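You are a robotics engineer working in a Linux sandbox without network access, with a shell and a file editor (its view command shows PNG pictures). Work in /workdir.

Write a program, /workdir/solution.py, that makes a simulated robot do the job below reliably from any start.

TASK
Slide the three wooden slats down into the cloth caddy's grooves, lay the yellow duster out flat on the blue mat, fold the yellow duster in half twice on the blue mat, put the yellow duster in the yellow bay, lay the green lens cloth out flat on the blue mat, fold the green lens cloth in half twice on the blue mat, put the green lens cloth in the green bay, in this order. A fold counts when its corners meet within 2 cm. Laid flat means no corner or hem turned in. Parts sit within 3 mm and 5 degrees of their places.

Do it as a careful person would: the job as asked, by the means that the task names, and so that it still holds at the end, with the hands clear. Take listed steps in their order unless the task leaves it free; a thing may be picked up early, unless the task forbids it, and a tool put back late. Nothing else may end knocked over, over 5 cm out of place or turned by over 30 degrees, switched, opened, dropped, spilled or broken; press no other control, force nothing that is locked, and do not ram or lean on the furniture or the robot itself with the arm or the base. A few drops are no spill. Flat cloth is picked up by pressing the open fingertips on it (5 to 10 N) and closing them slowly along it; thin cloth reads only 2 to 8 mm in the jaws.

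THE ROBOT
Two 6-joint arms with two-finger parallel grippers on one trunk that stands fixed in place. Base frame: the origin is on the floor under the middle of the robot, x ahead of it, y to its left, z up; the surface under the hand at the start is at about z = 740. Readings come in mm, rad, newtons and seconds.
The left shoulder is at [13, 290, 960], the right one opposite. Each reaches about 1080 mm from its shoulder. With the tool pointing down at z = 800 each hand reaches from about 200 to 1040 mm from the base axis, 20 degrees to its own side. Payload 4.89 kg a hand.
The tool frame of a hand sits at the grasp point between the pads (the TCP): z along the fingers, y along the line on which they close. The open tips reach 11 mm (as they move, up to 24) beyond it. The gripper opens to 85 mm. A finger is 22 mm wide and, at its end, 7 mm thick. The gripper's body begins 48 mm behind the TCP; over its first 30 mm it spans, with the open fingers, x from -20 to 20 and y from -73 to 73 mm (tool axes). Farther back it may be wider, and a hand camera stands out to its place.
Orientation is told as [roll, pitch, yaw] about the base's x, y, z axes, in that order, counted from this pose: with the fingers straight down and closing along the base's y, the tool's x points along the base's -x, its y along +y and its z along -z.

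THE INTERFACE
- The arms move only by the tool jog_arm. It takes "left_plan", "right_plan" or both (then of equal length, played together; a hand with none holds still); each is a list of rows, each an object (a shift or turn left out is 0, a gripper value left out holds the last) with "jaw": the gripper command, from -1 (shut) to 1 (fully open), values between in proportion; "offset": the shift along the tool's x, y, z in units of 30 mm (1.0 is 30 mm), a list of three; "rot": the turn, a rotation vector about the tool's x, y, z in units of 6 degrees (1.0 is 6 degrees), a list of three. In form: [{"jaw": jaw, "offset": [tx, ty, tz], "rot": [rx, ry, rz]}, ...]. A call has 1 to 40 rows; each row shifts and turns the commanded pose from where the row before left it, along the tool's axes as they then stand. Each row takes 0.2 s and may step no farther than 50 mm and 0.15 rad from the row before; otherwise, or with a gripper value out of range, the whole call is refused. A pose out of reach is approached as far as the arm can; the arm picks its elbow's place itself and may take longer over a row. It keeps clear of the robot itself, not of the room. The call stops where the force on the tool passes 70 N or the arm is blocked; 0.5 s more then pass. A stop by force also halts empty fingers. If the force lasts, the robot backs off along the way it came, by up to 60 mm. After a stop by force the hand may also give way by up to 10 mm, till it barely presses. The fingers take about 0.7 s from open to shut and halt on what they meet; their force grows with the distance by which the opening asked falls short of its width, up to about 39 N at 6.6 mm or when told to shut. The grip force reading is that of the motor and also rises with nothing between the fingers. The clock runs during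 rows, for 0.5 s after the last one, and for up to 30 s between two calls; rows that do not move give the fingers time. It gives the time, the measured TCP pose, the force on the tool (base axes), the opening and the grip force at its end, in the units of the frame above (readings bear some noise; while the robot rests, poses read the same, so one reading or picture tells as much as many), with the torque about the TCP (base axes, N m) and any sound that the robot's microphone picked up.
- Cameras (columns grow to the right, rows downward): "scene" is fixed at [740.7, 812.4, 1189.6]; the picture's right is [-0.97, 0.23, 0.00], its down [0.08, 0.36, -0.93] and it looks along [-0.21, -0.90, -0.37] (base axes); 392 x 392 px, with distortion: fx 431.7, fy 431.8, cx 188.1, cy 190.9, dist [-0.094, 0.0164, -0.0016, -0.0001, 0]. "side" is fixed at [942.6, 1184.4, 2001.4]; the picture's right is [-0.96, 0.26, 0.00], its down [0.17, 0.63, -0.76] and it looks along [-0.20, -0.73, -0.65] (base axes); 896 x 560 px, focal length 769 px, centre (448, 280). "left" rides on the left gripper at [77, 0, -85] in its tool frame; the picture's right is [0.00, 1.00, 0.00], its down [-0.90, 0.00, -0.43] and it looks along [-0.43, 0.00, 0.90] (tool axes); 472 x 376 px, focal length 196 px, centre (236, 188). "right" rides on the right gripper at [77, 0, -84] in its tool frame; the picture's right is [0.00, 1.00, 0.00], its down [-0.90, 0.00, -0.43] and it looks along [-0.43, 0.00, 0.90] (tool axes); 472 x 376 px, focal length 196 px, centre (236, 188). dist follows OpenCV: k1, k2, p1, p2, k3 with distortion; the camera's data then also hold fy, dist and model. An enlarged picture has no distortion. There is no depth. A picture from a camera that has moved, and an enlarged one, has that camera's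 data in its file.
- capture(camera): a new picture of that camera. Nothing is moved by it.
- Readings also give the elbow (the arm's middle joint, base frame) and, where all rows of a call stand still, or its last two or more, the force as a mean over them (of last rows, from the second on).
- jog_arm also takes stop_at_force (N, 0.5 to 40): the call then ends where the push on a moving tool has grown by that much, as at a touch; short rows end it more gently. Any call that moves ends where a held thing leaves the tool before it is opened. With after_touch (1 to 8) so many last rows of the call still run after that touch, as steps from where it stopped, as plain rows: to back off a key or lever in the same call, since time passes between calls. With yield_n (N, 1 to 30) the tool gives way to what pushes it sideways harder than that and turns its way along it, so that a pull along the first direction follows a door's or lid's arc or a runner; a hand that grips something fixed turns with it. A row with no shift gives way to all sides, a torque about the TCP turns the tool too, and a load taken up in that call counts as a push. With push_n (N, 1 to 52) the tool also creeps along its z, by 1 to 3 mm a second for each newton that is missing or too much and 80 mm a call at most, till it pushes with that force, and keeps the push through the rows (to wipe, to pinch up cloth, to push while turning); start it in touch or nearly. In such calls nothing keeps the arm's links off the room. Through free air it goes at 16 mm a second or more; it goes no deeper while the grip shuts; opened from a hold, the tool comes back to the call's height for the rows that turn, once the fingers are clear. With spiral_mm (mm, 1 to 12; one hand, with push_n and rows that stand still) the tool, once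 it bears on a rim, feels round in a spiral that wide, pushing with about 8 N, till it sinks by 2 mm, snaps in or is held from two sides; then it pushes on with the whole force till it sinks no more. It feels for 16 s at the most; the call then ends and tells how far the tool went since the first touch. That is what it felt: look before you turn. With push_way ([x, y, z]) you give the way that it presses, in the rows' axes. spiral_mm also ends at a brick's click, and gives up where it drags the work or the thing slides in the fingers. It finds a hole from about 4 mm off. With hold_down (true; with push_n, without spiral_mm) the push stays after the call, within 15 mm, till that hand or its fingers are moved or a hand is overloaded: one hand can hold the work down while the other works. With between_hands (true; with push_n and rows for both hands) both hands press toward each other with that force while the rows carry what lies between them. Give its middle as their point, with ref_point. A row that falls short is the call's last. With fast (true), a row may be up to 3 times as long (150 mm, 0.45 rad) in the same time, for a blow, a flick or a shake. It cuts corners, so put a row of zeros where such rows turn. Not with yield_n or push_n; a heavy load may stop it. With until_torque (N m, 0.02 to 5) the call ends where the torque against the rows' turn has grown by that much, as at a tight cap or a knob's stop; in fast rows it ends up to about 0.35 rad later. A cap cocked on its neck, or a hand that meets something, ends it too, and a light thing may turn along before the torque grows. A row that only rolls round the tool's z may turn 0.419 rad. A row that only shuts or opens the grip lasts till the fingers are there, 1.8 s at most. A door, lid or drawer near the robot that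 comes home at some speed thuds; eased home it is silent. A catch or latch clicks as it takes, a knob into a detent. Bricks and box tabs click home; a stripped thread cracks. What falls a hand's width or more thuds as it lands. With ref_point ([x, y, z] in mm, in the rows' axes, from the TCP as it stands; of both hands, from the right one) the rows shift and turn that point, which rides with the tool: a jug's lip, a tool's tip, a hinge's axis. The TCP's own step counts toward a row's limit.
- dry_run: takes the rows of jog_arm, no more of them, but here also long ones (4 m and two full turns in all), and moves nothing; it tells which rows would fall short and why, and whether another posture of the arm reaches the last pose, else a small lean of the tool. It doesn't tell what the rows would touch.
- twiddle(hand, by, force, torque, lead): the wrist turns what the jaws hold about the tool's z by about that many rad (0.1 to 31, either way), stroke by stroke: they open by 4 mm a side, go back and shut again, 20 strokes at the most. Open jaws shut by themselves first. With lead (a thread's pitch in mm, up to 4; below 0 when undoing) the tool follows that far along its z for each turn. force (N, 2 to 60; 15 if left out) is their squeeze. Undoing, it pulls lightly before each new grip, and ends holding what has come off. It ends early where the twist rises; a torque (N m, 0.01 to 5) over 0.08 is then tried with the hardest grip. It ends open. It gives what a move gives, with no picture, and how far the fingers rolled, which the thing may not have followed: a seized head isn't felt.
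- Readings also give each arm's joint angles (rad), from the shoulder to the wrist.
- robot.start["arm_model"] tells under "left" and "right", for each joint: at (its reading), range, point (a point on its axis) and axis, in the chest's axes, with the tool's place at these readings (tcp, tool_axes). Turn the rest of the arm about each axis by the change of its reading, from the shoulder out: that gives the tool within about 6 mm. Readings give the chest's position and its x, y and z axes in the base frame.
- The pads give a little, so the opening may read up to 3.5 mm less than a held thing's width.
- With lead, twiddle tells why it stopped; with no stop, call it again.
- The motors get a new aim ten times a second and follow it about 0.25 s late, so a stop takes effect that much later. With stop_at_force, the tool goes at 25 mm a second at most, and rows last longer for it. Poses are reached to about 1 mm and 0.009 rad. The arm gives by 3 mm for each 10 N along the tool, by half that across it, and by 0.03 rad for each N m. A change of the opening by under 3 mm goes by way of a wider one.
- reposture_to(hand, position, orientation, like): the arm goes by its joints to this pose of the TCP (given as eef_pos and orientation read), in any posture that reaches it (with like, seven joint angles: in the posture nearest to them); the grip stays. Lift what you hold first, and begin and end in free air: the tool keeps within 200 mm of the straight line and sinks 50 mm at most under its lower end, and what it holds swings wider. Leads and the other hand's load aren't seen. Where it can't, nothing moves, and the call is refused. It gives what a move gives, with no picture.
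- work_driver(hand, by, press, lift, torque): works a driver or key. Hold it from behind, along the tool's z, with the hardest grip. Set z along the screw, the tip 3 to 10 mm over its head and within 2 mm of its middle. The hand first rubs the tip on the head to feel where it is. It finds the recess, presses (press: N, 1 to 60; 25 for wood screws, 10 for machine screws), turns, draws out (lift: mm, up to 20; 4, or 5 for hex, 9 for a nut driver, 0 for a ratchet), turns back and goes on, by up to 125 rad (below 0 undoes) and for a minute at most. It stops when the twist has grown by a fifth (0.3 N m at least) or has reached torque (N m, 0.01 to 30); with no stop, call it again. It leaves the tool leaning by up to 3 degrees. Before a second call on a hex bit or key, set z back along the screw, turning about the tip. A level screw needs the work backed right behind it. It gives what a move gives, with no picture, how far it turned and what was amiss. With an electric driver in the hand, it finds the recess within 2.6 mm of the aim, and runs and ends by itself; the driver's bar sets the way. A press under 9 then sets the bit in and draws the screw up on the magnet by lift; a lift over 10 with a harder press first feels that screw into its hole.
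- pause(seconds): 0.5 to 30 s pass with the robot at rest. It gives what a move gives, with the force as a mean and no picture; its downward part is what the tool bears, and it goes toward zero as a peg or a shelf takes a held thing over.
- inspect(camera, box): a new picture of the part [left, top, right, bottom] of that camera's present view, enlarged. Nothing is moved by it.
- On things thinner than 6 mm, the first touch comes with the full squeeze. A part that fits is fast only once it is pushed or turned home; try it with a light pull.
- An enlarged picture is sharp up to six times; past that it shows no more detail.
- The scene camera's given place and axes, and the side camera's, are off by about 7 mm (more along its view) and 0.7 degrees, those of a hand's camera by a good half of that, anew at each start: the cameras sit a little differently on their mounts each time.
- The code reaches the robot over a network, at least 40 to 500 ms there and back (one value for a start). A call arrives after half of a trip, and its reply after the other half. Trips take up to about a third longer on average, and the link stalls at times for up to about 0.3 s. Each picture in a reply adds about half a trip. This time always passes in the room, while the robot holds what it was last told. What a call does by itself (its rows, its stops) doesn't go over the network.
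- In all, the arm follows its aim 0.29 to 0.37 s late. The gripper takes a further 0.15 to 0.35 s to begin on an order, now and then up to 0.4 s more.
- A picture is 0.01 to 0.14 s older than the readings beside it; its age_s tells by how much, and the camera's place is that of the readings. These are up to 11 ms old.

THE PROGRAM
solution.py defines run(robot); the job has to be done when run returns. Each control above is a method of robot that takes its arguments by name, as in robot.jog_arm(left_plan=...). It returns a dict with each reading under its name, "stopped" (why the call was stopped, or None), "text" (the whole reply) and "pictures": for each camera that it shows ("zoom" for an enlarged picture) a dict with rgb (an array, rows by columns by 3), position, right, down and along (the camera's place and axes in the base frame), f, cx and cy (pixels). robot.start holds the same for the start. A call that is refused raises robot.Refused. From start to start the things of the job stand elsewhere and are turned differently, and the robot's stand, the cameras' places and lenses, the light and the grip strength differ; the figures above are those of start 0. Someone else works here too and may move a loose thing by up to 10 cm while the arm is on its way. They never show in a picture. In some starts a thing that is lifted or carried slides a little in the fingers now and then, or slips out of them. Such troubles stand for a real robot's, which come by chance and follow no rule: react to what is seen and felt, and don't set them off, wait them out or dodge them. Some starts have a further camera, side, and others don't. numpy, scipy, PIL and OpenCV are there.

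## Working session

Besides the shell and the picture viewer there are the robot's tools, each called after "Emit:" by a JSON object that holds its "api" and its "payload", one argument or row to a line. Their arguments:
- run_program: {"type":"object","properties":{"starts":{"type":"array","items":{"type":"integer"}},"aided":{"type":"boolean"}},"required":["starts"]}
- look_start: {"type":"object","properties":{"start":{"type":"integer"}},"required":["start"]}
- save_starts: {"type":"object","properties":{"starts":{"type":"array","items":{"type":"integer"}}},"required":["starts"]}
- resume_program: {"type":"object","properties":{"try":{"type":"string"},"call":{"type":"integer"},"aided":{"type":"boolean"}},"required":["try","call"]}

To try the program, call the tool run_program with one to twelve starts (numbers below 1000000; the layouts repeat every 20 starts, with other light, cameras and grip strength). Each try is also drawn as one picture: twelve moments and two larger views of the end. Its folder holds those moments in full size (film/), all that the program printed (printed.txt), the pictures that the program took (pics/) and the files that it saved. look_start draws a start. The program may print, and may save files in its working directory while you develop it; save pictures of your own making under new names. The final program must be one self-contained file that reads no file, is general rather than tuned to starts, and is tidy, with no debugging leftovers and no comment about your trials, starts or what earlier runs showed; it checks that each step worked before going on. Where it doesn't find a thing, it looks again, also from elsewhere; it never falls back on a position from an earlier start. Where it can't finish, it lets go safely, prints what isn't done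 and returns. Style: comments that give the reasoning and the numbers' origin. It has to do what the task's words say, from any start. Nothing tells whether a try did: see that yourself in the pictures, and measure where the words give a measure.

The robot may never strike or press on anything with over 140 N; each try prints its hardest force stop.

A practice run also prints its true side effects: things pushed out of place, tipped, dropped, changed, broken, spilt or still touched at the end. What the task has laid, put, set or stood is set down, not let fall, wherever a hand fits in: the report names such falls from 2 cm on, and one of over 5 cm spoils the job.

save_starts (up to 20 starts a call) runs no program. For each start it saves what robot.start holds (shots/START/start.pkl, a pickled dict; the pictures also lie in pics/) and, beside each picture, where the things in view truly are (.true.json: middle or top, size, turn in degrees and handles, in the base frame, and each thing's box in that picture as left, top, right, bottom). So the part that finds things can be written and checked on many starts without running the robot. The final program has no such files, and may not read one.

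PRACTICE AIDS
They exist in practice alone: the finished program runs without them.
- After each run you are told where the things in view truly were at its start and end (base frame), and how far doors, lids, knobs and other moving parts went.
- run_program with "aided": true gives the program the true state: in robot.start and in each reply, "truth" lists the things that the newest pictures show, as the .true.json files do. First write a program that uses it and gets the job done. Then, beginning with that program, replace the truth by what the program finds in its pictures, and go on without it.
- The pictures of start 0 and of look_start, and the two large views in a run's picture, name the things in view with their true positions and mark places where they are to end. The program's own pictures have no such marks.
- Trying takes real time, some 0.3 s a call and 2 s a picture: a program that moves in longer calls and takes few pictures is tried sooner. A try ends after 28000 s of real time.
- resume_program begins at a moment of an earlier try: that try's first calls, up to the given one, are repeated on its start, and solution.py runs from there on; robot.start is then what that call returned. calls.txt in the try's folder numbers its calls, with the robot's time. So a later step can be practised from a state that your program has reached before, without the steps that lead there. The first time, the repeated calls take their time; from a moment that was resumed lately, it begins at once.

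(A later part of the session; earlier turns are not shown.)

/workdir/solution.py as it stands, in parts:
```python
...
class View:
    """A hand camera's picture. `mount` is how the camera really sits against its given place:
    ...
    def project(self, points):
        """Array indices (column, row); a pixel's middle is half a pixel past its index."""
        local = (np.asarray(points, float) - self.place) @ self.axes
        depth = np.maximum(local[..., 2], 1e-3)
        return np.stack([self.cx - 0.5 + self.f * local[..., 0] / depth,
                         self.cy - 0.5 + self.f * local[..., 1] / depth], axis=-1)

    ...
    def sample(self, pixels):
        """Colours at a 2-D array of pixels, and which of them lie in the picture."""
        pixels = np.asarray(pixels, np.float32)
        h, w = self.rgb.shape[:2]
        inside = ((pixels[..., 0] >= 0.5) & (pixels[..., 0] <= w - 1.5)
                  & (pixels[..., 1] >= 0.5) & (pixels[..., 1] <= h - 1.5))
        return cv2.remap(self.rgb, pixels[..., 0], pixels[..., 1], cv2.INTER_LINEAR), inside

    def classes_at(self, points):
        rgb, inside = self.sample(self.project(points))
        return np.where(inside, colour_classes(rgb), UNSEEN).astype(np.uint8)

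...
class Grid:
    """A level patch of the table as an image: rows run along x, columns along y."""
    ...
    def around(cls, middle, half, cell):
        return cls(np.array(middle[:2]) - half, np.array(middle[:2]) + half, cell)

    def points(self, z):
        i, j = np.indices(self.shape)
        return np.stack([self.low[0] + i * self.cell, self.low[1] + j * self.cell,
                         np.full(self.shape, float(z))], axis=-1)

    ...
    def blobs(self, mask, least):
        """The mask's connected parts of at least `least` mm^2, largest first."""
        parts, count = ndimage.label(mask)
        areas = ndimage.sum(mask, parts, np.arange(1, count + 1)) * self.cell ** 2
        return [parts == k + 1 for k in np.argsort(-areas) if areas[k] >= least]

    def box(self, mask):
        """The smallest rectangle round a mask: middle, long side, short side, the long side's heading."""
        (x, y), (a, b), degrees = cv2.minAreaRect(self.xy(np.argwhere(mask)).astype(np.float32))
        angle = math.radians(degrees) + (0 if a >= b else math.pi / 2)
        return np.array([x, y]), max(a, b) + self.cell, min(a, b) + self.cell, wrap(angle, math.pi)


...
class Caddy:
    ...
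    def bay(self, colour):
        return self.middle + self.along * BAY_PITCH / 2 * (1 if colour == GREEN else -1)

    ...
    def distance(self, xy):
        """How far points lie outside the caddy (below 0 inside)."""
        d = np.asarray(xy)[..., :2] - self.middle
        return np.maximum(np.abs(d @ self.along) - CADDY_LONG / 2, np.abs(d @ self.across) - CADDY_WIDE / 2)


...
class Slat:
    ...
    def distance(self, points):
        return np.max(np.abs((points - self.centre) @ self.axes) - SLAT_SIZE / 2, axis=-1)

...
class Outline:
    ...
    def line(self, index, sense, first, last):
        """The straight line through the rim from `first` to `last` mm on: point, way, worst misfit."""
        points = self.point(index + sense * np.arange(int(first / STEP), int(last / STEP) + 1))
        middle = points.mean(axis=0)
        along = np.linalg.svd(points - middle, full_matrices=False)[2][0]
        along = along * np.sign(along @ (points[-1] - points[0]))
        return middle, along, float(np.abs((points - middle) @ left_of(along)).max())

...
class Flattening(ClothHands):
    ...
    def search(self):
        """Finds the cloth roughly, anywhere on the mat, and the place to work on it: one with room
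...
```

Emit:
{"api": "run_program", "payload": {
  "starts": [200,201,202,203,205,207,209,210,212,213,216,219],
  "aided": false
}}

```text
start 200: the program ran to its end; ended at 2148 s after 958 calls; force stops 0; side effects: none; picture: runs/042_start200/film.png
truly, at the start (base frame, mm): cloth caddy middle [635.0, -200.0, 760.0], turned -90.0 degrees; caddy slat middle [497.0, 8.0, 763.0], turned -134.0 degrees; caddy slat middle [701.0, 105.0, 763.0], turned 88.0 degrees; caddy slat middle [633.0, 29.0, 763.0], turned 88.0 degrees; yellow duster middle [554.0, 263.0, 754.0]; blue mat top [670.0, 100.0, 740.0], turned 90.0 degrees; yellow bay top [541.0, -200.0, 744.0], turned 0.0 degrees; green lens cloth middle [592.0, -437.0, 756.0]; green bay top [729.0, -200.0, 744.0], turned 0.0 degrees
truly, at the end (base frame, mm): cloth caddy middle [640.0, -197.0, 760.0], turned -90.0 degrees; caddy slat middle [640.0, -198.0, 767.0], turned 90.0 degrees; caddy slat middle [828.0, -198.0, 767.0], turned 89.0 degrees; caddy slat middle [452.0, -196.0, 767.0], turned 90.0 degrees; yellow duster middle [543.0, -187.0, 749.0]; blue mat top [670.0, 100.0, 740.0], turned 90.0 degrees; yellow bay top [546.0, -196.0, 744.0], turned 0.0 degrees; green lens cloth middle [734.0, -192.0, 749.0]; green bay top [734.0, -198.0, 744.0], turned 0.0 degrees
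  147 s: done with the slats
  515 s: flat, with sides of 268 to 274 mm
  545 s: fold 1 has its corners 5 mm apart
  576 s: fold 1 isn't neat
  771 s: flat, with sides of 269 to 274 mm
  802 s: fold 1 has its corners 5 mm apart
  836 s: fold 2 has its corners 10 mm apart
  870 s: done with the yellow duster
 1147 s: flat, with sides of 266 to 277 mm
 1177 s: fold 1 has its corners 7 mm apart
 1212 s: fold 2 has its corners 7 mm apart
 1240 s: fold 2 has its corners 27 mm apart
 1624 s: flat, with sides of 264 to 273 mm
 1655 s: fold 1 has its corners 12 mm apart
 1702 s: fold 1 has its corners 11 mm apart
 1749 s: fold 1 isn't neat
 2042 s: flat, with sides of 268 to 273 mm
 2073 s: fold 1 has its corners 5 mm apart
 2108 s: fold 2 has its corners 9 mm apart
 2142 s: done with the green lens cloth

start 201: the program ran to its end; ended at 882 s after 432 calls; force stops 0; side effects: none; picture: runs/042_start201/film.png
truly, at the start (base frame, mm): cloth caddy middle [675.0, -200.0, 760.0], turned -91.0 degrees; caddy slat middle [531.0, 82.0, 763.0], turned -120.0 degrees; caddy slat middle [659.0, 37.0, 763.0], turned -116.0 degrees; caddy slat middle [820.0, 39.0, 763.0], turned -131.0 degrees; yellow duster middle [605.0, 215.0, 756.0]; blue mat top [720.0, 50.0, 740.0], turned 90.0 degrees; yellow bay top [581.0, -199.0, 744.0], turned -1.0 degrees; green lens cloth middle [642.0, -486.0, 756.0]; green bay top [769.0, -201.0, 744.0], turned -1.0 degrees
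truly, at the end (base frame, mm): cloth caddy middle [678.0, -196.0, 760.0], turned -91.0 degrees; caddy slat middle [866.0, -199.0, 767.0], turned 89.0 degrees; caddy slat middle [678.0, -196.0, 767.0], turned 89.0 degrees; caddy slat middle [491.0, -194.0, 767.0], turned 89.0 degrees; yellow duster middle [581.0, -193.0, 749.0]; blue mat top [720.0, 50.0, 740.0], turned 90.0 degrees; yellow bay top [584.0, -195.0, 744.0], turned -1.0 degrees; green lens cloth middle [774.0, -189.0, 749.0]; green bay top [772.0, -198.0, 744.0], turned -1.0 degrees
  132 s: done with the slats
  454 s: flat, with sides of 271 to 275 mm
  483 s: fold 1 has its corners 5 mm apart
  515 s: fold 2 has its corners 10 mm apart
  548 s: done with the yellow duster
  783 s: flat, with sides of 267 to 273 mm
  812 s: fold 1 has its corners 3 mm apart
  845 s: fold 2 has its corners 10 mm apart
  877 s: done with the green lens cloth

start 202: the program ran to its end; ended at 4265 s after 2036 calls; force stops 0; side effects: none; picture: runs/042_start202/film.png
truly, at the start (base frame, mm): cloth caddy middle [540.0, -180.0, 760.0], turned -89.0 degrees; caddy slat middle [426.0, 74.0, 763.0], turned -88.0 degrees; caddy slat middle [481.0, 123.0, 763.0], turned 89.0 degrees; caddy slat middle [565.0, 75.0, 763.0], turned 111.0 degrees; yellow duster middle [454.0, 266.0, 756.0]; blue mat top [570.0, 100.0, 740.0], turned 90.0 degrees; yellow bay top [446.0, -182.0, 744.0], turned 1.0 degrees; green lens cloth middle [492.0, -437.0, 756.0]; green bay top [634.0, -179.0, 744.0], turned 1.0 degrees
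truly, at the end (base frame, mm): cloth caddy middle [541.0, -175.0, 760.0], turned -89.0 degrees; caddy slat middle [541.0, -175.0, 767.0], turned 91.0 degrees; caddy slat middle [353.0, -176.0, 767.0], turned -89.0 degrees; caddy slat middle [729.0, -172.0, 767.0], turned 91.0 degrees; yellow duster middle [453.0, -167.0, 749.0]; blue mat top [570.0, 100.0, 740.0], turned 90.0 degrees; yellow bay top [447.0, -176.0, 744.0], turned 1.0 degrees; green lens cloth middle [640.0, -167.0, 749.0]; green bay top [635.0, -174.0, 744.0], turned 1.0 degrees; red t-shirt middle [656.0, 582.0, 774.0]
  128 s: done with the slats
  312 s: flat, with sides of 271 to 272 mm
  340 s: fold 1 has its corners 5 mm apart
  366 s: fold 1 has its corners 1 mm apart
  402 s: fold 2 has its corners 9 mm apart
  428 s: fold 2 has its corners 24 mm apart
  866 s: flat, with sides of 266 to 274 mm
  894 s: fold 1 has its corners 7 mm apart
  936 s: fold 1 isn't neat
 1029 s: flat, with sides of 265 to 275 mm
 1057 s: fold 1 has its corners 5 mm apart
 1093 s: fold 2 isn't neat
 1616 s: flat, with sides of 266 to 272 mm
 1645 s: fold 1 has its corners 11 mm apart
 1677 s: fold 2 has its corners 8 mm apart
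 1708 s: it doesn't lie folded in its bay
 2290 s: flat, with sides of 270 to 273 mm
 2318 s: fold 1 has its corners 7 mm apart
 2344 s: fold 1 has its corners 6 mm apart
 2377 s: fold 2 has its corners 18 mm apart
 2459 s: flat, with sides of 268 to 271 mm
 2487 s: fold 1 has its corners 2 mm apart
 2519 s: fold 2 has its corners 15 mm apart
 2550 s: it doesn't lie folded in its bay
 2687 s: flat, with sides of 268 to 273 mm
 2716 s: fold 1 has its corners 4 mm apart
 2742 s: fold 1 has its corners 6 mm apart
 2774 s: fold 2 has its corners 10 mm apart
 2805 s: done with the yellow duster
 2984 s: flat, with sides of 266 to 274 mm
 3012 s: fold 1 has its corners 8 mm apart
 3038 s: fold 1 has its corners 4 mm apart
 3064 s: fold 1 isn't neat
 3377 s: flat, with sides of 269 to 274 mm
 3406 s: fold 1 has its corners 8 mm apart
 3432 s: fold 1 has its corners 3 mm apart
 3468 s: fold 2 isn't neat
 3859 s: flat, with sides of 266 to 272 mm
 3887 s: fold 1 has its corners 5 mm apart
 3920 s: fold 2 has its corners 5 mm apart
 3946 s: fold 2 has its corners 3 mm apart
 3972 s: fold 2 has its corners 6 mm apart
 3999 s: fold 2 has its corners 7 mm apart
 4109 s: flat, with sides of 268 to 274 mm
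 4154 s: fold 1 has its corners 3 mm apart
 4198 s: fold 1 has its corners 6 mm apart
 4230 s: fold 2 has its corners 9 mm apart
 4261 s: done with the green lens cloth

start 203: the program ran to its end; ended at 1096 s after 531 calls; force stops 0; side effects: none; picture: runs/042_start203/film.png
truly, at the start (base frame, mm): cloth caddy middle [460.0, -223.0, 760.0], turned -89.0 degrees; caddy slat middle [342.0, 32.0, 763.0], turned 82.0 degrees; caddy slat middle [452.0, 9.0, 763.0], turned -101.0 degrees; caddy slat middle [613.0, -10.0, 763.0], turned -82.0 degrees; yellow duster middle [404.0, 213.0, 754.0]; blue mat top [520.0, 50.0, 740.0], turned 90.0 degrees; yellow bay top [366.0, -225.0, 744.0], turned 1.0 degrees; green lens cloth middle [442.0, -487.0, 756.0]; green bay top [554.0, -222.0, 744.0], turned 1.0 degrees
truly, at the end (base frame, mm): cloth caddy middle [461.0, -220.0, 760.0], turned -89.0 degrees; caddy slat middle [461.0, -220.0, 767.0], turned -89.0 degrees; caddy slat middle [649.0, -217.0, 767.0], turned 91.0 degrees; caddy slat middle [273.0, -223.0, 767.0], turned -89.0 degrees; yellow duster middle [367.0, -213.0, 748.0]; blue mat top [520.0, 50.0, 740.0], turned 90.0 degrees; yellow bay top [367.0, -221.0, 744.0], turned 1.0 degrees; green lens cloth middle [549.0, -214.0, 749.0]; green bay top [555.0, -218.0, 744.0], turned 1.0 degrees; red t-shirt middle [606.0, 531.0, 774.0]
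  122 s: done with the slats
  226 s: flat, with sides of 265 to 274 mm
  254 s: fold 1 has its corners 5 mm apart
  297 s: fold 1 has its corners 6 mm apart
  330 s: fold 2 has its corners 9 mm apart
  361 s: done with the yellow duster
  528 s: flat, with sides of 266 to 272 mm
  556 s: fold 1 has its corners 7 mm apart
  599 s: fold 1 has its corners 2 mm apart
  642 s: fold 1 has its corners 6 mm apart
  674 s: fold 2 has its corners 9 mm apart
  705 s: it doesn't lie folded in its bay
  974 s: flat, with sides of 269 to 272 mm
 1002 s: fold 1 has its corners 7 mm apart
 1028 s: fold 1 has its corners 3 mm apart
 1060 s: fold 2 has its corners 8 mm apart
 1092 s: done with the green lens cloth

start 205: the program ran to its end; ended at 868 s after 424 calls; force stops 0; side effects: none; picture: runs/042_start205/film.png
truly, at the start (base frame, mm): cloth caddy middle [421.0, -184.0, 760.0], turned -91.0 degrees; caddy slat middle [308.0, 53.0, 763.0], turned 140.0 degrees; caddy slat middle [407.0, 28.0, 763.0], turned -91.0 degrees; caddy slat middle [490.0, 63.0, 763.0], turned 104.0 degrees; yellow duster middle [354.0, 263.0, 754.0]; blue mat top [470.0, 100.0, 740.0], turned 90.0 degrees; yellow bay top [327.0, -182.0, 744.0], turned -1.0 degrees; green lens cloth middle [392.0, -437.0, 756.0]; green bay top [515.0, -186.0, 744.0], turned -1.0 degrees
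truly, at the end (base frame, mm): cloth caddy middle [419.0, -183.0, 760.0], turned -91.0 degrees; caddy slat middle [418.0, -183.0, 767.0], turned 89.0 degrees; caddy slat middle [230.0, -180.0, 767.0], turned 89.0 degrees; caddy slat middle [607.0, -187.0, 767.0], turned 89.0 degrees; yellow duster middle [319.0, -172.0, 750.0]; blue mat top [470.0, 100.0, 740.0], turned 90.0 degrees; yellow bay top [325.0, -182.0, 744.0], turned -1.0 degrees; green lens cloth middle [507.0, -177.0, 749.0]; green bay top [513.0, -185.0, 744.0], turned -1.0 degrees; red t-shirt middle [556.0, 581.0, 774.0]
  142 s: done with the slats
  260 s: flat, with sides of 272 to 274 mm
  289 s: fold 1 has its corners 5 mm apart
  322 s: fold 2 has its corners 7 mm apart
  354 s: done with the yellow duster
  768 s: flat, with sides of 266 to 273 mm
  798 s: fold 1 has its corners 7 mm apart
  832 s: fold 2 has its corners 9 mm apart
  864 s: done with the green lens cloth

start 207: the program ran to its end; ended at 1057 s after 541 calls; force stops 0; side effects: none; picture: runs/042_start207/film.png
truly, at the start (base frame, mm): cloth caddy middle [532.0, -201.0, 760.0], turned -90.0 degrees; caddy slat middle [404.0, 54.0, 763.0], turned 107.0 degrees; caddy slat middle [494.0, 43.0, 763.0], turned -80.0 degrees; caddy slat middle [652.0, 94.0, 763.0], turned 3.0 degrees; yellow duster middle [454.0, 263.0, 754.0]; blue mat top [570.0, 100.0, 740.0], turned 90.0 degrees; yellow bay top [438.0, -202.0, 744.0], turned 0.0 degrees; green lens cloth middle [492.0, -437.0, 756.0]; green bay top [626.0, -200.0, 744.0], turned 0.0 degrees
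truly, at the end (base frame, mm): cloth caddy middle [531.0, -198.0, 760.0], turned -90.0 degrees; caddy slat middle [343.0, -198.0, 767.0], turned 90.0 degrees; caddy slat middle [719.0, -199.0, 767.0], turned -90.0 degrees; caddy slat middle [531.0, -199.0, 767.0], turned -90.0 degrees; yellow duster middle [431.0, -195.0, 749.0]; blue mat top [570.0, 100.0, 740.0], turned 90.0 degrees; yellow bay top [437.0, -198.0, 744.0], turned 0.0 degrees; green lens cloth middle [617.0, -191.0, 749.0]; green bay top [625.0, -198.0, 744.0], turned 0.0 degrees
  169 s: done with the slats
  368 s: flat, with sides of 271 to 277 mm
  396 s: fold 1 has its corners 6 mm apart
  422 s: fold 1 has its corners 4 mm apart
  450 s: fold 2 isn't neat
  605 s: flat, with sides of 270 to 273 mm
  634 s: fold 1 has its corners 6 mm apart
  676 s: fold 1 has its corners 7 mm apart
  708 s: fold 2 has its corners 14 mm apart
  740 s: done with the yellow duster
  961 s: flat, with sides of 269 to 271 mm
  989 s: fold 1 has its corners 5 mm apart
 1022 s: fold 2 has its corners 11 mm apart
 1053 s: done with the green lens cloth

start 209: the program ran to its end; ended at 1331 s after 569 calls; force stops 0; side effects: none; picture: runs/042_start209/film.png
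truly, at the start (base frame, mm): cloth caddy middle [528.0, -195.0, 760.0], turned -90.0 degrees; caddy slat middle [347.0, 124.0, 763.0], turned -84.0 degrees; caddy slat middle [638.0, 69.0, 763.0], turned -69.0 degrees; caddy slat middle [440.0, 93.0, 763.0], turned -120.0 degrees; yellow duster middle [454.0, 263.0, 754.0]; blue mat top [570.0, 100.0, 740.0], turned 90.0 degrees; yellow bay top [434.0, -195.0, 744.0], turned 0.0 degrees; green lens cloth middle [492.0, -437.0, 756.0]; green bay top [622.0, -196.0, 744.0], turned 0.0 degrees
truly, at the end (base frame, mm): cloth caddy middle [525.0, -194.0, 760.0], turned -90.0 degrees; caddy slat middle [336.0, -193.0, 767.0], turned 90.0 degrees; caddy slat middle [524.0, -194.0, 767.0], turned -90.0 degrees; caddy slat middle [712.0, -195.0, 767.0], turned 90.0 degrees; yellow duster middle [422.0, -191.0, 748.0]; blue mat top [570.0, 100.0, 740.0], turned 90.0 degrees; yellow bay top [431.0, -193.0, 744.0], turned 0.0 degrees; green lens cloth middle [608.0, -189.0, 748.0]; green bay top [619.0, -194.0, 744.0], turned 0.0 degrees; red t-shirt middle [656.0, 582.0, 774.0]
  155 s: done with the slats
  256 s: flat, with sides of 267 to 272 mm
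  288 s: fold 1 has its corners 4 mm apart
  325 s: fold 2 has its corners 11 mm apart
  360 s: done with the yellow duster
  520 s: flat, with sides of 265 to 275 mm
  552 s: fold 1 has its corners 4 mm apart
  589 s: fold 2 has its corners 9 mm apart
  624 s: it doesn't lie folded in its bay
 1220 s: flat, with sides of 269 to 275 mm
 1252 s: fold 1 has its corners 6 mm apart
 1289 s: fold 2 has its corners 8 mm apart
 1325 s: done with the green lens cloth

start 210: the program ran to its end; ended at 2278 s after 1105 calls; force stops 0; side effects: none; picture: runs/042_start210/film.png
truly, at the start (base frame, mm): cloth caddy middle [498.0, -216.0, 760.0], turned -89.0 degrees; caddy slat middle [599.0, -83.0, 763.0], turned -1.0 degrees; caddy slat middle [323.0, 125.0, 763.0], turned -115.0 degrees; caddy slat middle [503.0, 83.0, 763.0], turned 148.0 degrees; yellow duster middle [409.0, 218.0, 759.0]; blue mat top [520.0, 50.0, 740.0], turned 90.0 degrees; yellow bay top [404.0, -217.0, 744.0], turned 1.0 degrees; green lens cloth middle [442.0, -487.0, 756.0]; green bay top [592.0, -215.0, 744.0], turned 1.0 degrees
truly, at the end (base frame, mm): cloth caddy middle [499.0, -211.0, 760.0], turned -90.0 degrees; caddy slat middle [499.0, -211.0, 767.0], turned -90.0 degrees; caddy slat middle [311.0, -213.0, 767.0], turned 91.0 degrees; caddy slat middle [686.0, -211.0, 767.0], turned 90.0 degrees; yellow duster middle [395.0, -206.0, 749.0]; blue mat top [520.0, 50.0, 740.0], turned 90.0 degrees; yellow bay top [405.0, -212.0, 744.0], turned 0.0 degrees; green lens cloth middle [590.0, -203.0, 750.0]; green bay top [593.0, -211.0, 744.0], turned 0.0 degrees
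  120 s: done with the slats
  274 s: flat, with sides of 269 to 275 mm
  302 s: fold 1 has its corners 6 mm apart
  327 s: fold 1 has its corners 5 mm apart
  353 s: fold 1 has its corners 7 mm apart
  380 s: fold 1 isn't neat
  545 s: flat, with sides of 271 to 272 mm
  572 s: fold 1 isn't neat
  710 s: flat, with sides of 263 to 274 mm
  755 s: fold 1 has its corners 10 mm apart
  798 s: fold 1 has its corners 13 mm apart
  841 s: fold 1 has its corners 14 mm apart
  866 s: fold 1 isn't neat
 1538 s: flat, with sides of 269 to 274 mm
 1566 s: fold 1 has its corners 6 mm apart
 1608 s: fold 1 has its corners 8 mm apart
 1641 s: fold 2 has its corners 9 mm apart
 1671 s: done with the yellow duster
 2158 s: flat, with sides of 268 to 272 mm
 2185 s: fold 1 has its corners 7 mm apart
 2211 s: fold 1 has its corners 6 mm apart
 2243 s: fold 2 has its corners 13 mm apart
 2274 s: done with the green lens cloth

start 212: the program ran to its end; ended at 2885 s after 1326 calls; force stops 0; side effects: none; picture: runs/042_start212/film.png
truly, at the start (base frame, mm): cloth caddy middle [435.0, -200.0, 760.0], turned -90.0 degrees; caddy slat middle [285.0, 35.0, 763.0], turned 94.0 degrees; caddy slat middle [549.0, 11.0, 763.0], turned -114.0 degrees; caddy slat middle [419.0, 45.0, 763.0], turned -109.0 degrees; yellow duster middle [354.0, 263.0, 754.0]; blue mat top [470.0, 100.0, 740.0], turned 90.0 degrees; yellow bay top [341.0, -200.0, 744.0], turned 0.0 degrees; green lens cloth middle [392.0, -437.0, 756.0]; green bay top [529.0, -200.0, 744.0], turned 0.0 degrees
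truly, at the end (base frame, mm): cloth caddy middle [438.0, -198.0, 760.0], turned -90.0 degrees; caddy slat middle [250.0, -198.0, 767.0], turned -90.0 degrees; caddy slat middle [438.0, -198.0, 767.0], turned 90.0 degrees; caddy slat middle [627.0, -199.0, 767.0], turned 90.0 degrees; yellow duster middle [340.0, -190.0, 748.0]; blue mat top [470.0, 100.0, 740.0], turned 90.0 degrees; yellow bay top [344.0, -198.0, 744.0], turned 0.0 degrees; green lens cloth middle [534.0, -194.0, 749.0]; green bay top [532.0, -198.0, 744.0], turned 0.0 degrees; red t-shirt middle [556.0, 581.0, 774.0]
  150 s: done with the slats
  258 s: flat, with sides of 264 to 277 mm
  288 s: fold 1 has its corners 7 mm apart
  334 s: fold 1 has its corners 5 mm apart
  367 s: fold 2 has its corners 11 mm apart
  400 s: done with the yellow duster
  712 s: flat, with sides of 267 to 272 mm
  741 s: fold 1 has its corners 7 mm apart
  768 s: fold 1 isn't neat
 1696 s: flat, with sides of 264 to 274 mm
 1725 s: fold 1 has its corners 12 mm apart
 1759 s: fold 2 has its corners 7 mm apart
 1792 s: it doesn't lie folded in its bay
 2254 s: flat, with sides of 267 to 275 mm
 2283 s: fold 1 has its corners 6 mm apart
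 2310 s: fold 1 has its corners 5 mm apart
 2356 s: fold 1 has its corners 7 mm apart
 2383 s: fold 1 has its corners 10 mm apart
 2422 s: fold 2 has its corners 8 mm apart
 2455 s: it doesn't lie folded in its bay
 2784 s: flat, with sides of 269 to 273 mm
 2814 s: fold 1 has its corners 5 mm apart
 2848 s: fold 2 has its corners 8 mm apart
 2881 s: done with the green lens cloth

start 213: the program ran to its end; ended at 1494 s after 653 calls; force stops 0; side effects: none; picture: runs/042_start213/film.png
truly, at the start (base frame, mm): cloth caddy middle [635.0, -200.0, 760.0], turned -90.0 degrees; caddy slat middle [465.0, 28.0, 763.0], turned -93.0 degrees; caddy slat middle [629.0, 1.0, 763.0], turned -83.0 degrees; caddy slat middle [535.0, 79.0, 763.0], turned -100.0 degrees; yellow duster middle [555.0, 265.0, 755.0]; blue mat top [670.0, 100.0, 740.0], turned 90.0 degrees; yellow bay top [541.0, -200.0, 744.0], turned 0.0 degrees; green lens cloth middle [592.0, -436.0, 756.0]; green bay top [729.0, -200.0, 744.0], turned 0.0 degrees
truly, at the end (base frame, mm): cloth caddy middle [636.0, -198.0, 760.0], turned -90.0 degrees; caddy slat middle [636.0, -199.0, 767.0], turned 90.0 degrees; caddy slat middle [448.0, -198.0, 767.0], turned -90.0 degrees; caddy slat middle [824.0, -200.0, 767.0], turned 90.0 degrees; yellow duster middle [542.0, -192.0, 749.0]; blue mat top [670.0, 100.0, 740.0], turned 90.0 degrees; yellow bay top [542.0, -198.0, 744.0], turned 0.0 degrees; green lens cloth middle [726.0, -195.0, 749.0]; green bay top [730.0, -199.0, 744.0], turned 0.0 degrees
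  178 s: done with the slats
  365 s: flat, with sides of 265 to 274 mm
  396 s: fold 1 has its corners 5 mm apart
  425 s: fold 1 has its corners 5 mm apart
  461 s: fold 2 has its corners 15 mm apart
  496 s: done with the yellow duster
  804 s: flat, with sides of 266 to 272 mm
  835 s: fold 1 has its corners 5 mm apart
  864 s: fold 1 isn't neat
  995 s: flat, with sides of 264 to 270 mm
 1045 s: fold 1 has its corners 9 mm apart
 1074 s: fold 1 has its corners 5 mm apart
 1123 s: fold 1 has its corners 8 mm apart
 1155 s: fold 1 has its corners 8 mm apart
 1191 s: fold 2 has its corners 13 mm apart
 1226 s: it doesn't lie folded in its bay
 1386 s: flat, with sides of 268 to 275 mm
 1417 s: fold 1 has its corners 6 mm apart
 1453 s: fold 2 has its corners 11 mm apart
 1489 s: done with the green lens cloth

start 216: the program ran to its end; ended at 3113 s after 1335 calls; force stops 0; side effects: none; picture: runs/042_start216/film.png
truly, at the start (base frame, mm): cloth caddy middle [648.0, -171.0, 760.0], turned -90.0 degrees; caddy slat middle [546.0, 68.0, 763.0], turned -101.0 degrees; caddy slat middle [785.0, -13.0, 763.0], turned 172.0 degrees; caddy slat middle [697.0, 109.0, 763.0], turned 52.0 degrees; yellow duster middle [554.0, 263.0, 754.0]; blue mat top [670.0, 100.0, 740.0], turned 90.0 degrees; yellow bay top [554.0, -171.0, 744.0], turned 0.0 degrees; green lens cloth middle [592.0, -436.0, 756.0]; green bay top [742.0, -170.0, 744.0], turned 0.0 degrees
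truly, at the end (base frame, mm): cloth caddy middle [650.0, -167.0, 760.0], turned -90.0 degrees; caddy slat middle [838.0, -167.0, 767.0], turned 90.0 degrees; caddy slat middle [650.0, -167.0, 767.0], turned 90.0 degrees; caddy slat middle [462.0, -168.0, 767.0], turned -90.0 degrees; yellow duster middle [560.0, -157.0, 749.0]; blue mat top [670.0, 100.0, 740.0], turned 90.0 degrees; yellow bay top [556.0, -168.0, 744.0], turned 0.0 degrees; green lens cloth middle [744.0, -164.0, 749.0]; green bay top [744.0, -167.0, 744.0], turned 0.0 degrees
  180 s: done with the slats
  302 s: flat, with sides of 272 to 273 mm
  334 s: fold 1 has its corners 4 mm apart
  382 s: fold 1 has its corners 8 mm apart
  417 s: fold 2 has its corners 9 mm apart
  452 s: it doesn't lie folded in its bay
  822 s: flat, with sides of 267 to 273 mm
  857 s: fold 1 has its corners 5 mm apart
  893 s: fold 2 has its corners 9 mm apart
  927 s: it doesn't lie folded in its bay
 1095 s: flat, with sides of 264 to 272 mm
 1126 s: fold 1 has its corners 7 mm apart
 1161 s: fold 2 has its corners 8 mm apart
 1196 s: it doesn't lie folded in its bay
 1660 s: flat, with sides of 267 to 273 mm
 1690 s: fold 1 has its corners 5 mm apart
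 1726 s: fold 2 has its corners 7 mm apart
 1760 s: done with the yellow duster
 2099 s: flat, with sides of 265 to 270 mm
 2130 s: fold 1 has its corners 8 mm apart
 2170 s: fold 2 has its corners 10 mm apart
 2205 s: it doesn't lie folded in its bay
 2419 s: flat, with sides of 265 to 270 mm
 2450 s: fold 1 has its corners 8 mm apart
 2479 s: fold 1 has its corners 4 mm apart
 2505 s: fold 1 has its corners 3 mm apart
 2553 s: fold 1 isn't neat
 2766 s: flat, with sides of 263 to 272 mm
 2801 s: fold 1 has its corners 21 mm apart
 3005 s: flat, with sides of 263 to 273 mm
 3036 s: fold 1 has its corners 10 mm apart
 3071 s: fold 2 has its corners 8 mm apart
 3107 s: done with the green lens cloth

start 219: the program ran to its end; ended at 746 s after 360 calls; force stops 0; side effects: none; picture: runs/042_start219/film.png
truly, at the start (base frame, mm): cloth caddy middle [435.0, -250.0, 760.0], turned -90.0 degrees; caddy slat middle [303.0, 49.0, 763.0], turned 48.0 degrees; caddy slat middle [403.0, -38.0, 763.0], turned -82.0 degrees; caddy slat middle [496.0, -25.0, 763.0], turned -73.0 degrees; yellow duster middle [356.0, 213.0, 755.0]; blue mat top [470.0, 50.0, 740.0], turned 90.0 degrees; yellow bay top [341.0, -250.0, 744.0], turned 0.0 degrees; green lens cloth middle [392.0, -487.0, 756.0]; green bay top [529.0, -250.0, 744.0], turned 0.0 degrees
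truly, at the end (base frame, mm): cloth caddy middle [436.0, -248.0, 760.0], turned -91.0 degrees; caddy slat middle [624.0, -250.0, 767.0], turned -90.0 degrees; caddy slat middle [249.0, -246.0, 767.0], turned -91.0 degrees; caddy slat middle [436.0, -248.0, 767.0], turned -91.0 degrees; yellow duster middle [340.0, -242.0, 749.0]; blue mat top [470.0, 50.0, 740.0], turned 90.0 degrees; yellow bay top [342.0, -247.0, 744.0], turned -1.0 degrees; green lens cloth middle [528.0, -243.0, 750.0]; green bay top [530.0, -249.0, 744.0], turned -1.0 degrees; red t-shirt middle [556.0, 531.0, 774.0]
  205 s: done with the slats
  389 s: flat, with sides of 267 to 274 mm
  419 s: fold 1 has its corners 4 mm apart
  447 s: fold 1 has its corners 3 mm apart
  482 s: fold 2 has its corners 8 mm apart
  515 s: done with the yellow duster
  645 s: flat, with sides of 265 to 271 mm
  675 s: fold 1 has its corners 3 mm apart
  709 s: fold 2 has its corners 6 mm apart
  742 s: done with the green lens cloth
```

```bash
cd /workdir; ls runs/042_start219; ls runs/042_start219/film; ls runs/042_start219/pics | tail -8; tail -8 runs/042_start219/calls.txt | cut -c1-200; cat runs/042_start219/pics/$(ls runs/042_start219/pics | grep json | tail -1); cat mont.py; cat bayz.py
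```

```text
calls.txt
film
film.png
pics
printed.txt
solution.py
00_0s.png
01_41s.png
02_62s.png
03_98s.png
04_125s.png
05_180s.png
06_225s.png
07_317s.png
08_396s.png
09_554s.png
10_656s.png
11_746s.png
395_right.json
395_right.png
397_right.json
397_right.png
404_right.json
404_right.png
409_zoom.json
409_zoom.png
353 731.0 s capture
354 736.4 s jog_arm
355 737.9 s jog_arm
356 740.2 s jog_arm
357 742.3 s jog_arm
358 742.6 s inspect
359 744.2 s jog_arm
360 746.3 s jog_arm
{"position": [497.9, -249.2, 1068.2], "right": [0.003, 1.0, -0.0003], "down": [0.907, -0.0025, 0.4211], "along": [0.4211, -0.0016, -0.907], "f": 360.4, "cx": 236.0, "cy": 346.5, "age_s": 0.108}import sys, cv2, numpy as np
def mont(files, out, cols=4, w=480, labels=None):
    ims=[]
    for i,f in enumerate(files):
        im=cv2.imread(f) if isinstance(f,str) else f
        s=w/im.shape[1]
        im=cv2.resize(im,(w,int(im.shape[0]*s)),interpolation=cv2.INTER_AREA if s<1 else cv2.INTER_CUBIC)
        lab=labels[i] if labels else (f[-40:] if isinstance(f,str) else str(i))
        cv2.putText(im,lab,(3,13),cv2.FONT_HERSHEY_SIMPLEX,0.45,(255,255,255),1,cv2.LINE_AA)
        ims.append(im)
    h=max(i.shape[0] for i in ims)
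    rows=(len(ims)+cols-1)//cols
    M=np.zeros((rows*h,cols*w,3),np.uint8)
    for i,im in enumerate(ims):
        M[(i//cols)*h:(i//cols)*h+im.shape[0],(i%cols)*w:(i%cols+1)*w]=im
    cv2.imwrite(out,M)
if __name__=='__main__':
    mont(sys.argv[4:],sys.argv[1],int(sys.argv[2]),int(sys.argv[3]))
import pickle,glob,re,sys,cv2,numpy as np
import solution as S
ims=[]
for d in sorted(glob.glob('runs/03[78]*')+glob.glob('runs/041*')):
    L=[l.strip() for l in open(d+'/log.txt') if 'IN BAY' in l]
    for f,l in zip(sorted(glob.glob(d+'/o*.pkl'),key=lambda f:int(re.search(r'/o(\d+)',f).group(1))),L):
        g=[np.array(x.split(),float) for x in re.findall(r'\[([\d. ]+)\]',l)[:3]]
        if not 5.5<g[1].max()<11.5 or g[0].max()>165: continue
        p=pickle.load(open(f,'rb')); v=S.View.__new__(S.View); v.__dict__.update(p['view']); c=S.Caddy(*p['caddy'])
        G=S.Grid.around(c.bay(p['colour']),95,0.5)
        rgb,_=v.sample(v.project(G.points(750)))
        lum=rgb.mean(-1); loc=cv2.GaussianBlur(lum,(0,0),14); im=np.clip(rgb/ (loc[...,None]+5)*110*((lum/(loc+1))**2)[...,None],0,255).astype(np.uint8)[...,::-1].copy()
        cv2.putText(im,d[5:8]+d[-2:]+str(g[1].astype(int))+str(g[2].astype(int)),(2,14),0,0.5,(255,255,255),1,cv2.LINE_AA)
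        cv2.line(im,(170,190),(210,190),(255,0,255),2)
        ims.append(im)
while len(ims)%5: ims.append(ims[0]*0)
cv2.imwrite('v/m.png',np.vstack([np.hstack(ims[i:i+5]) for i in range(0,len(ims),5)]))
```

View /workdir/runs/042_start219/film.png

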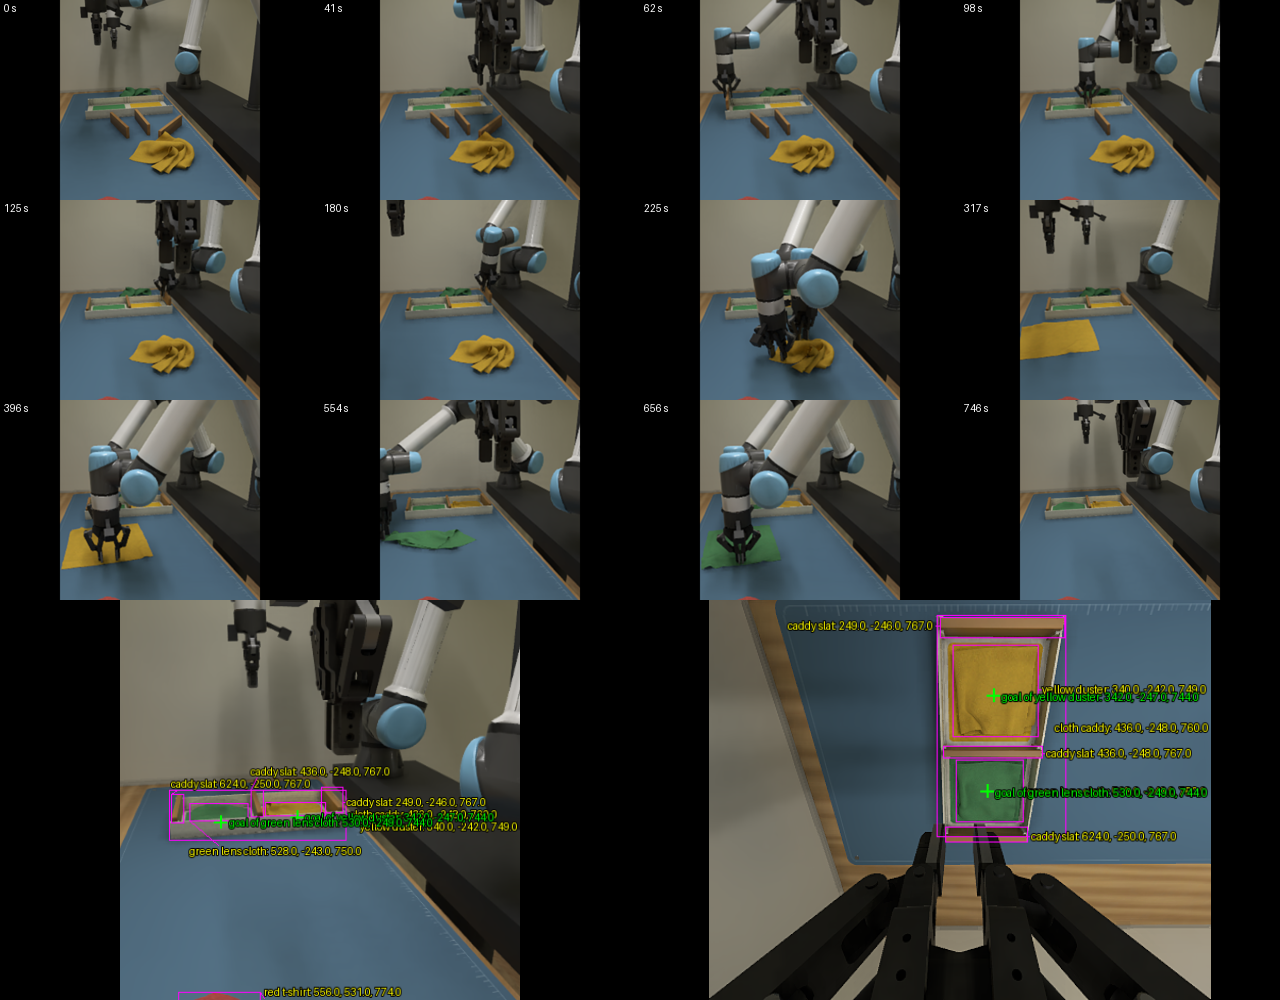

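```bash
cd /workdir; cat > verify.py <<'E'
import glob,re,json,cv2,numpy as np,sys
import solution as S
CAD={200:(640,-197,0),201:(678,-196,-1),202:(541,-175,1),203:(461,-220,1),205:(419,-183,-1),207:(531,-198,0),209:(525,-194,0),210:(499,-211,0),212:(438,-198,0),213:(636,-198,0),216:(650,-167,0),219:(436,-248,-1)}
def load(f):
    j=json.load(open(f[:-4]+'.json')); j['rgb']=cv2.imread(f)[...,::-1]; return S.View(j,np.zeros(6),False)
def tile(v,mid,half,cell,z,label):
    G=S.Grid.around(mid,half,cell); rgb,_=v.sample(v.project(G.points(z)))
    lum=rgb.mean(-1); loc=cv2.GaussianBlur(lum,(0,0),14)
    im=np.clip(rgb/(loc[...,None]+5)*110*((lum/(loc+1))**1.5)[...,None],0,255).astype(np.uint8)[...,::-1]
    n=int(2*half/cell)-2; im=im[:n,:n].copy()
    cv2.putText(im,label,(2,14),0,0.5,(255,255,255),1,cv2.LINE_AA); c=n//2; h=int(10/cell)
    cv2.line(im,(c-h,c),(c+h,c),(255,0,255),2); return im
T={k:[] for k in ('flat','f1','f2','bay')}
for n,c in CAD.items():
    d=f'runs/042_start{n}'
    ts=[float(l.split()[1]) for l in open(d+'/calls.txt') if l.split()[-1]=='inspect' or ' inspect' in l]
    zs=sorted(glob.glob(d+'/pics/*_zoom.png'),key=lambda f:int(re.search(r'/(\d+)_zoom',f).group(1)))
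    if len(ts)!=len(zs): print(n,len(ts),len(zs))
    L=[(float(l.split()[0]),l) for l in open(d+'/printed.txt') if ' s: ' in l]
    cad=S.Caddy(c[:2],np.radians(c[2]))
    for name,col in (('yellow',S.YELLOW),('green',S.GREEN)):
        i=[k for k,(t,l) in enumerate(L) if 'done with the '+name in l][0]
        def pic(t):
            k=max(k for k,x in enumerate(ts) if x<=t+1.2)
            return load(zs[k]) if k<len(zs) else None
        for key,word,half,cell in (('flat','flat',205,1.1),('f1','fold 1',170,0.9),('f2','fold 2',112,0.6),('bay','done',95,0.4)):
            t=[t for t,l in L[:i+1] if word in l][-1]; v=pic(t)
            if v is None: print('no picture',n,name,key); continue
            if key=='bay': mid=cad.bay(col)
            else:
                G=S.WHOLE_TABLE; P=G.points(742); m=(v.classes_at(P)==col)&(cad.distance(P)>5); mid=G.box(G.blobs(m,3000)[0])[0]
            T[key].append(tile(v,mid,half,cell,749 if key=='bay' else 743,f'{n} {name}'))
def save(ims,cols,f):
    ims=list(ims)
    while len(ims)%cols: ims.append(ims[0]*0)
    cv2.imwrite(f,np.vstack([np.hstack(ims[i:i+cols]) for i in range(0,len(ims),cols)]))
for k,ims in T.items():
    print(k,len(ims))
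    for p in range(0,len(ims),12): save(ims[p:p+12],4,f'v/{k}{p//12}.png')
E
python3 verify.py
```

```text
flat 24
f1 24
f2 24
bay 24
```

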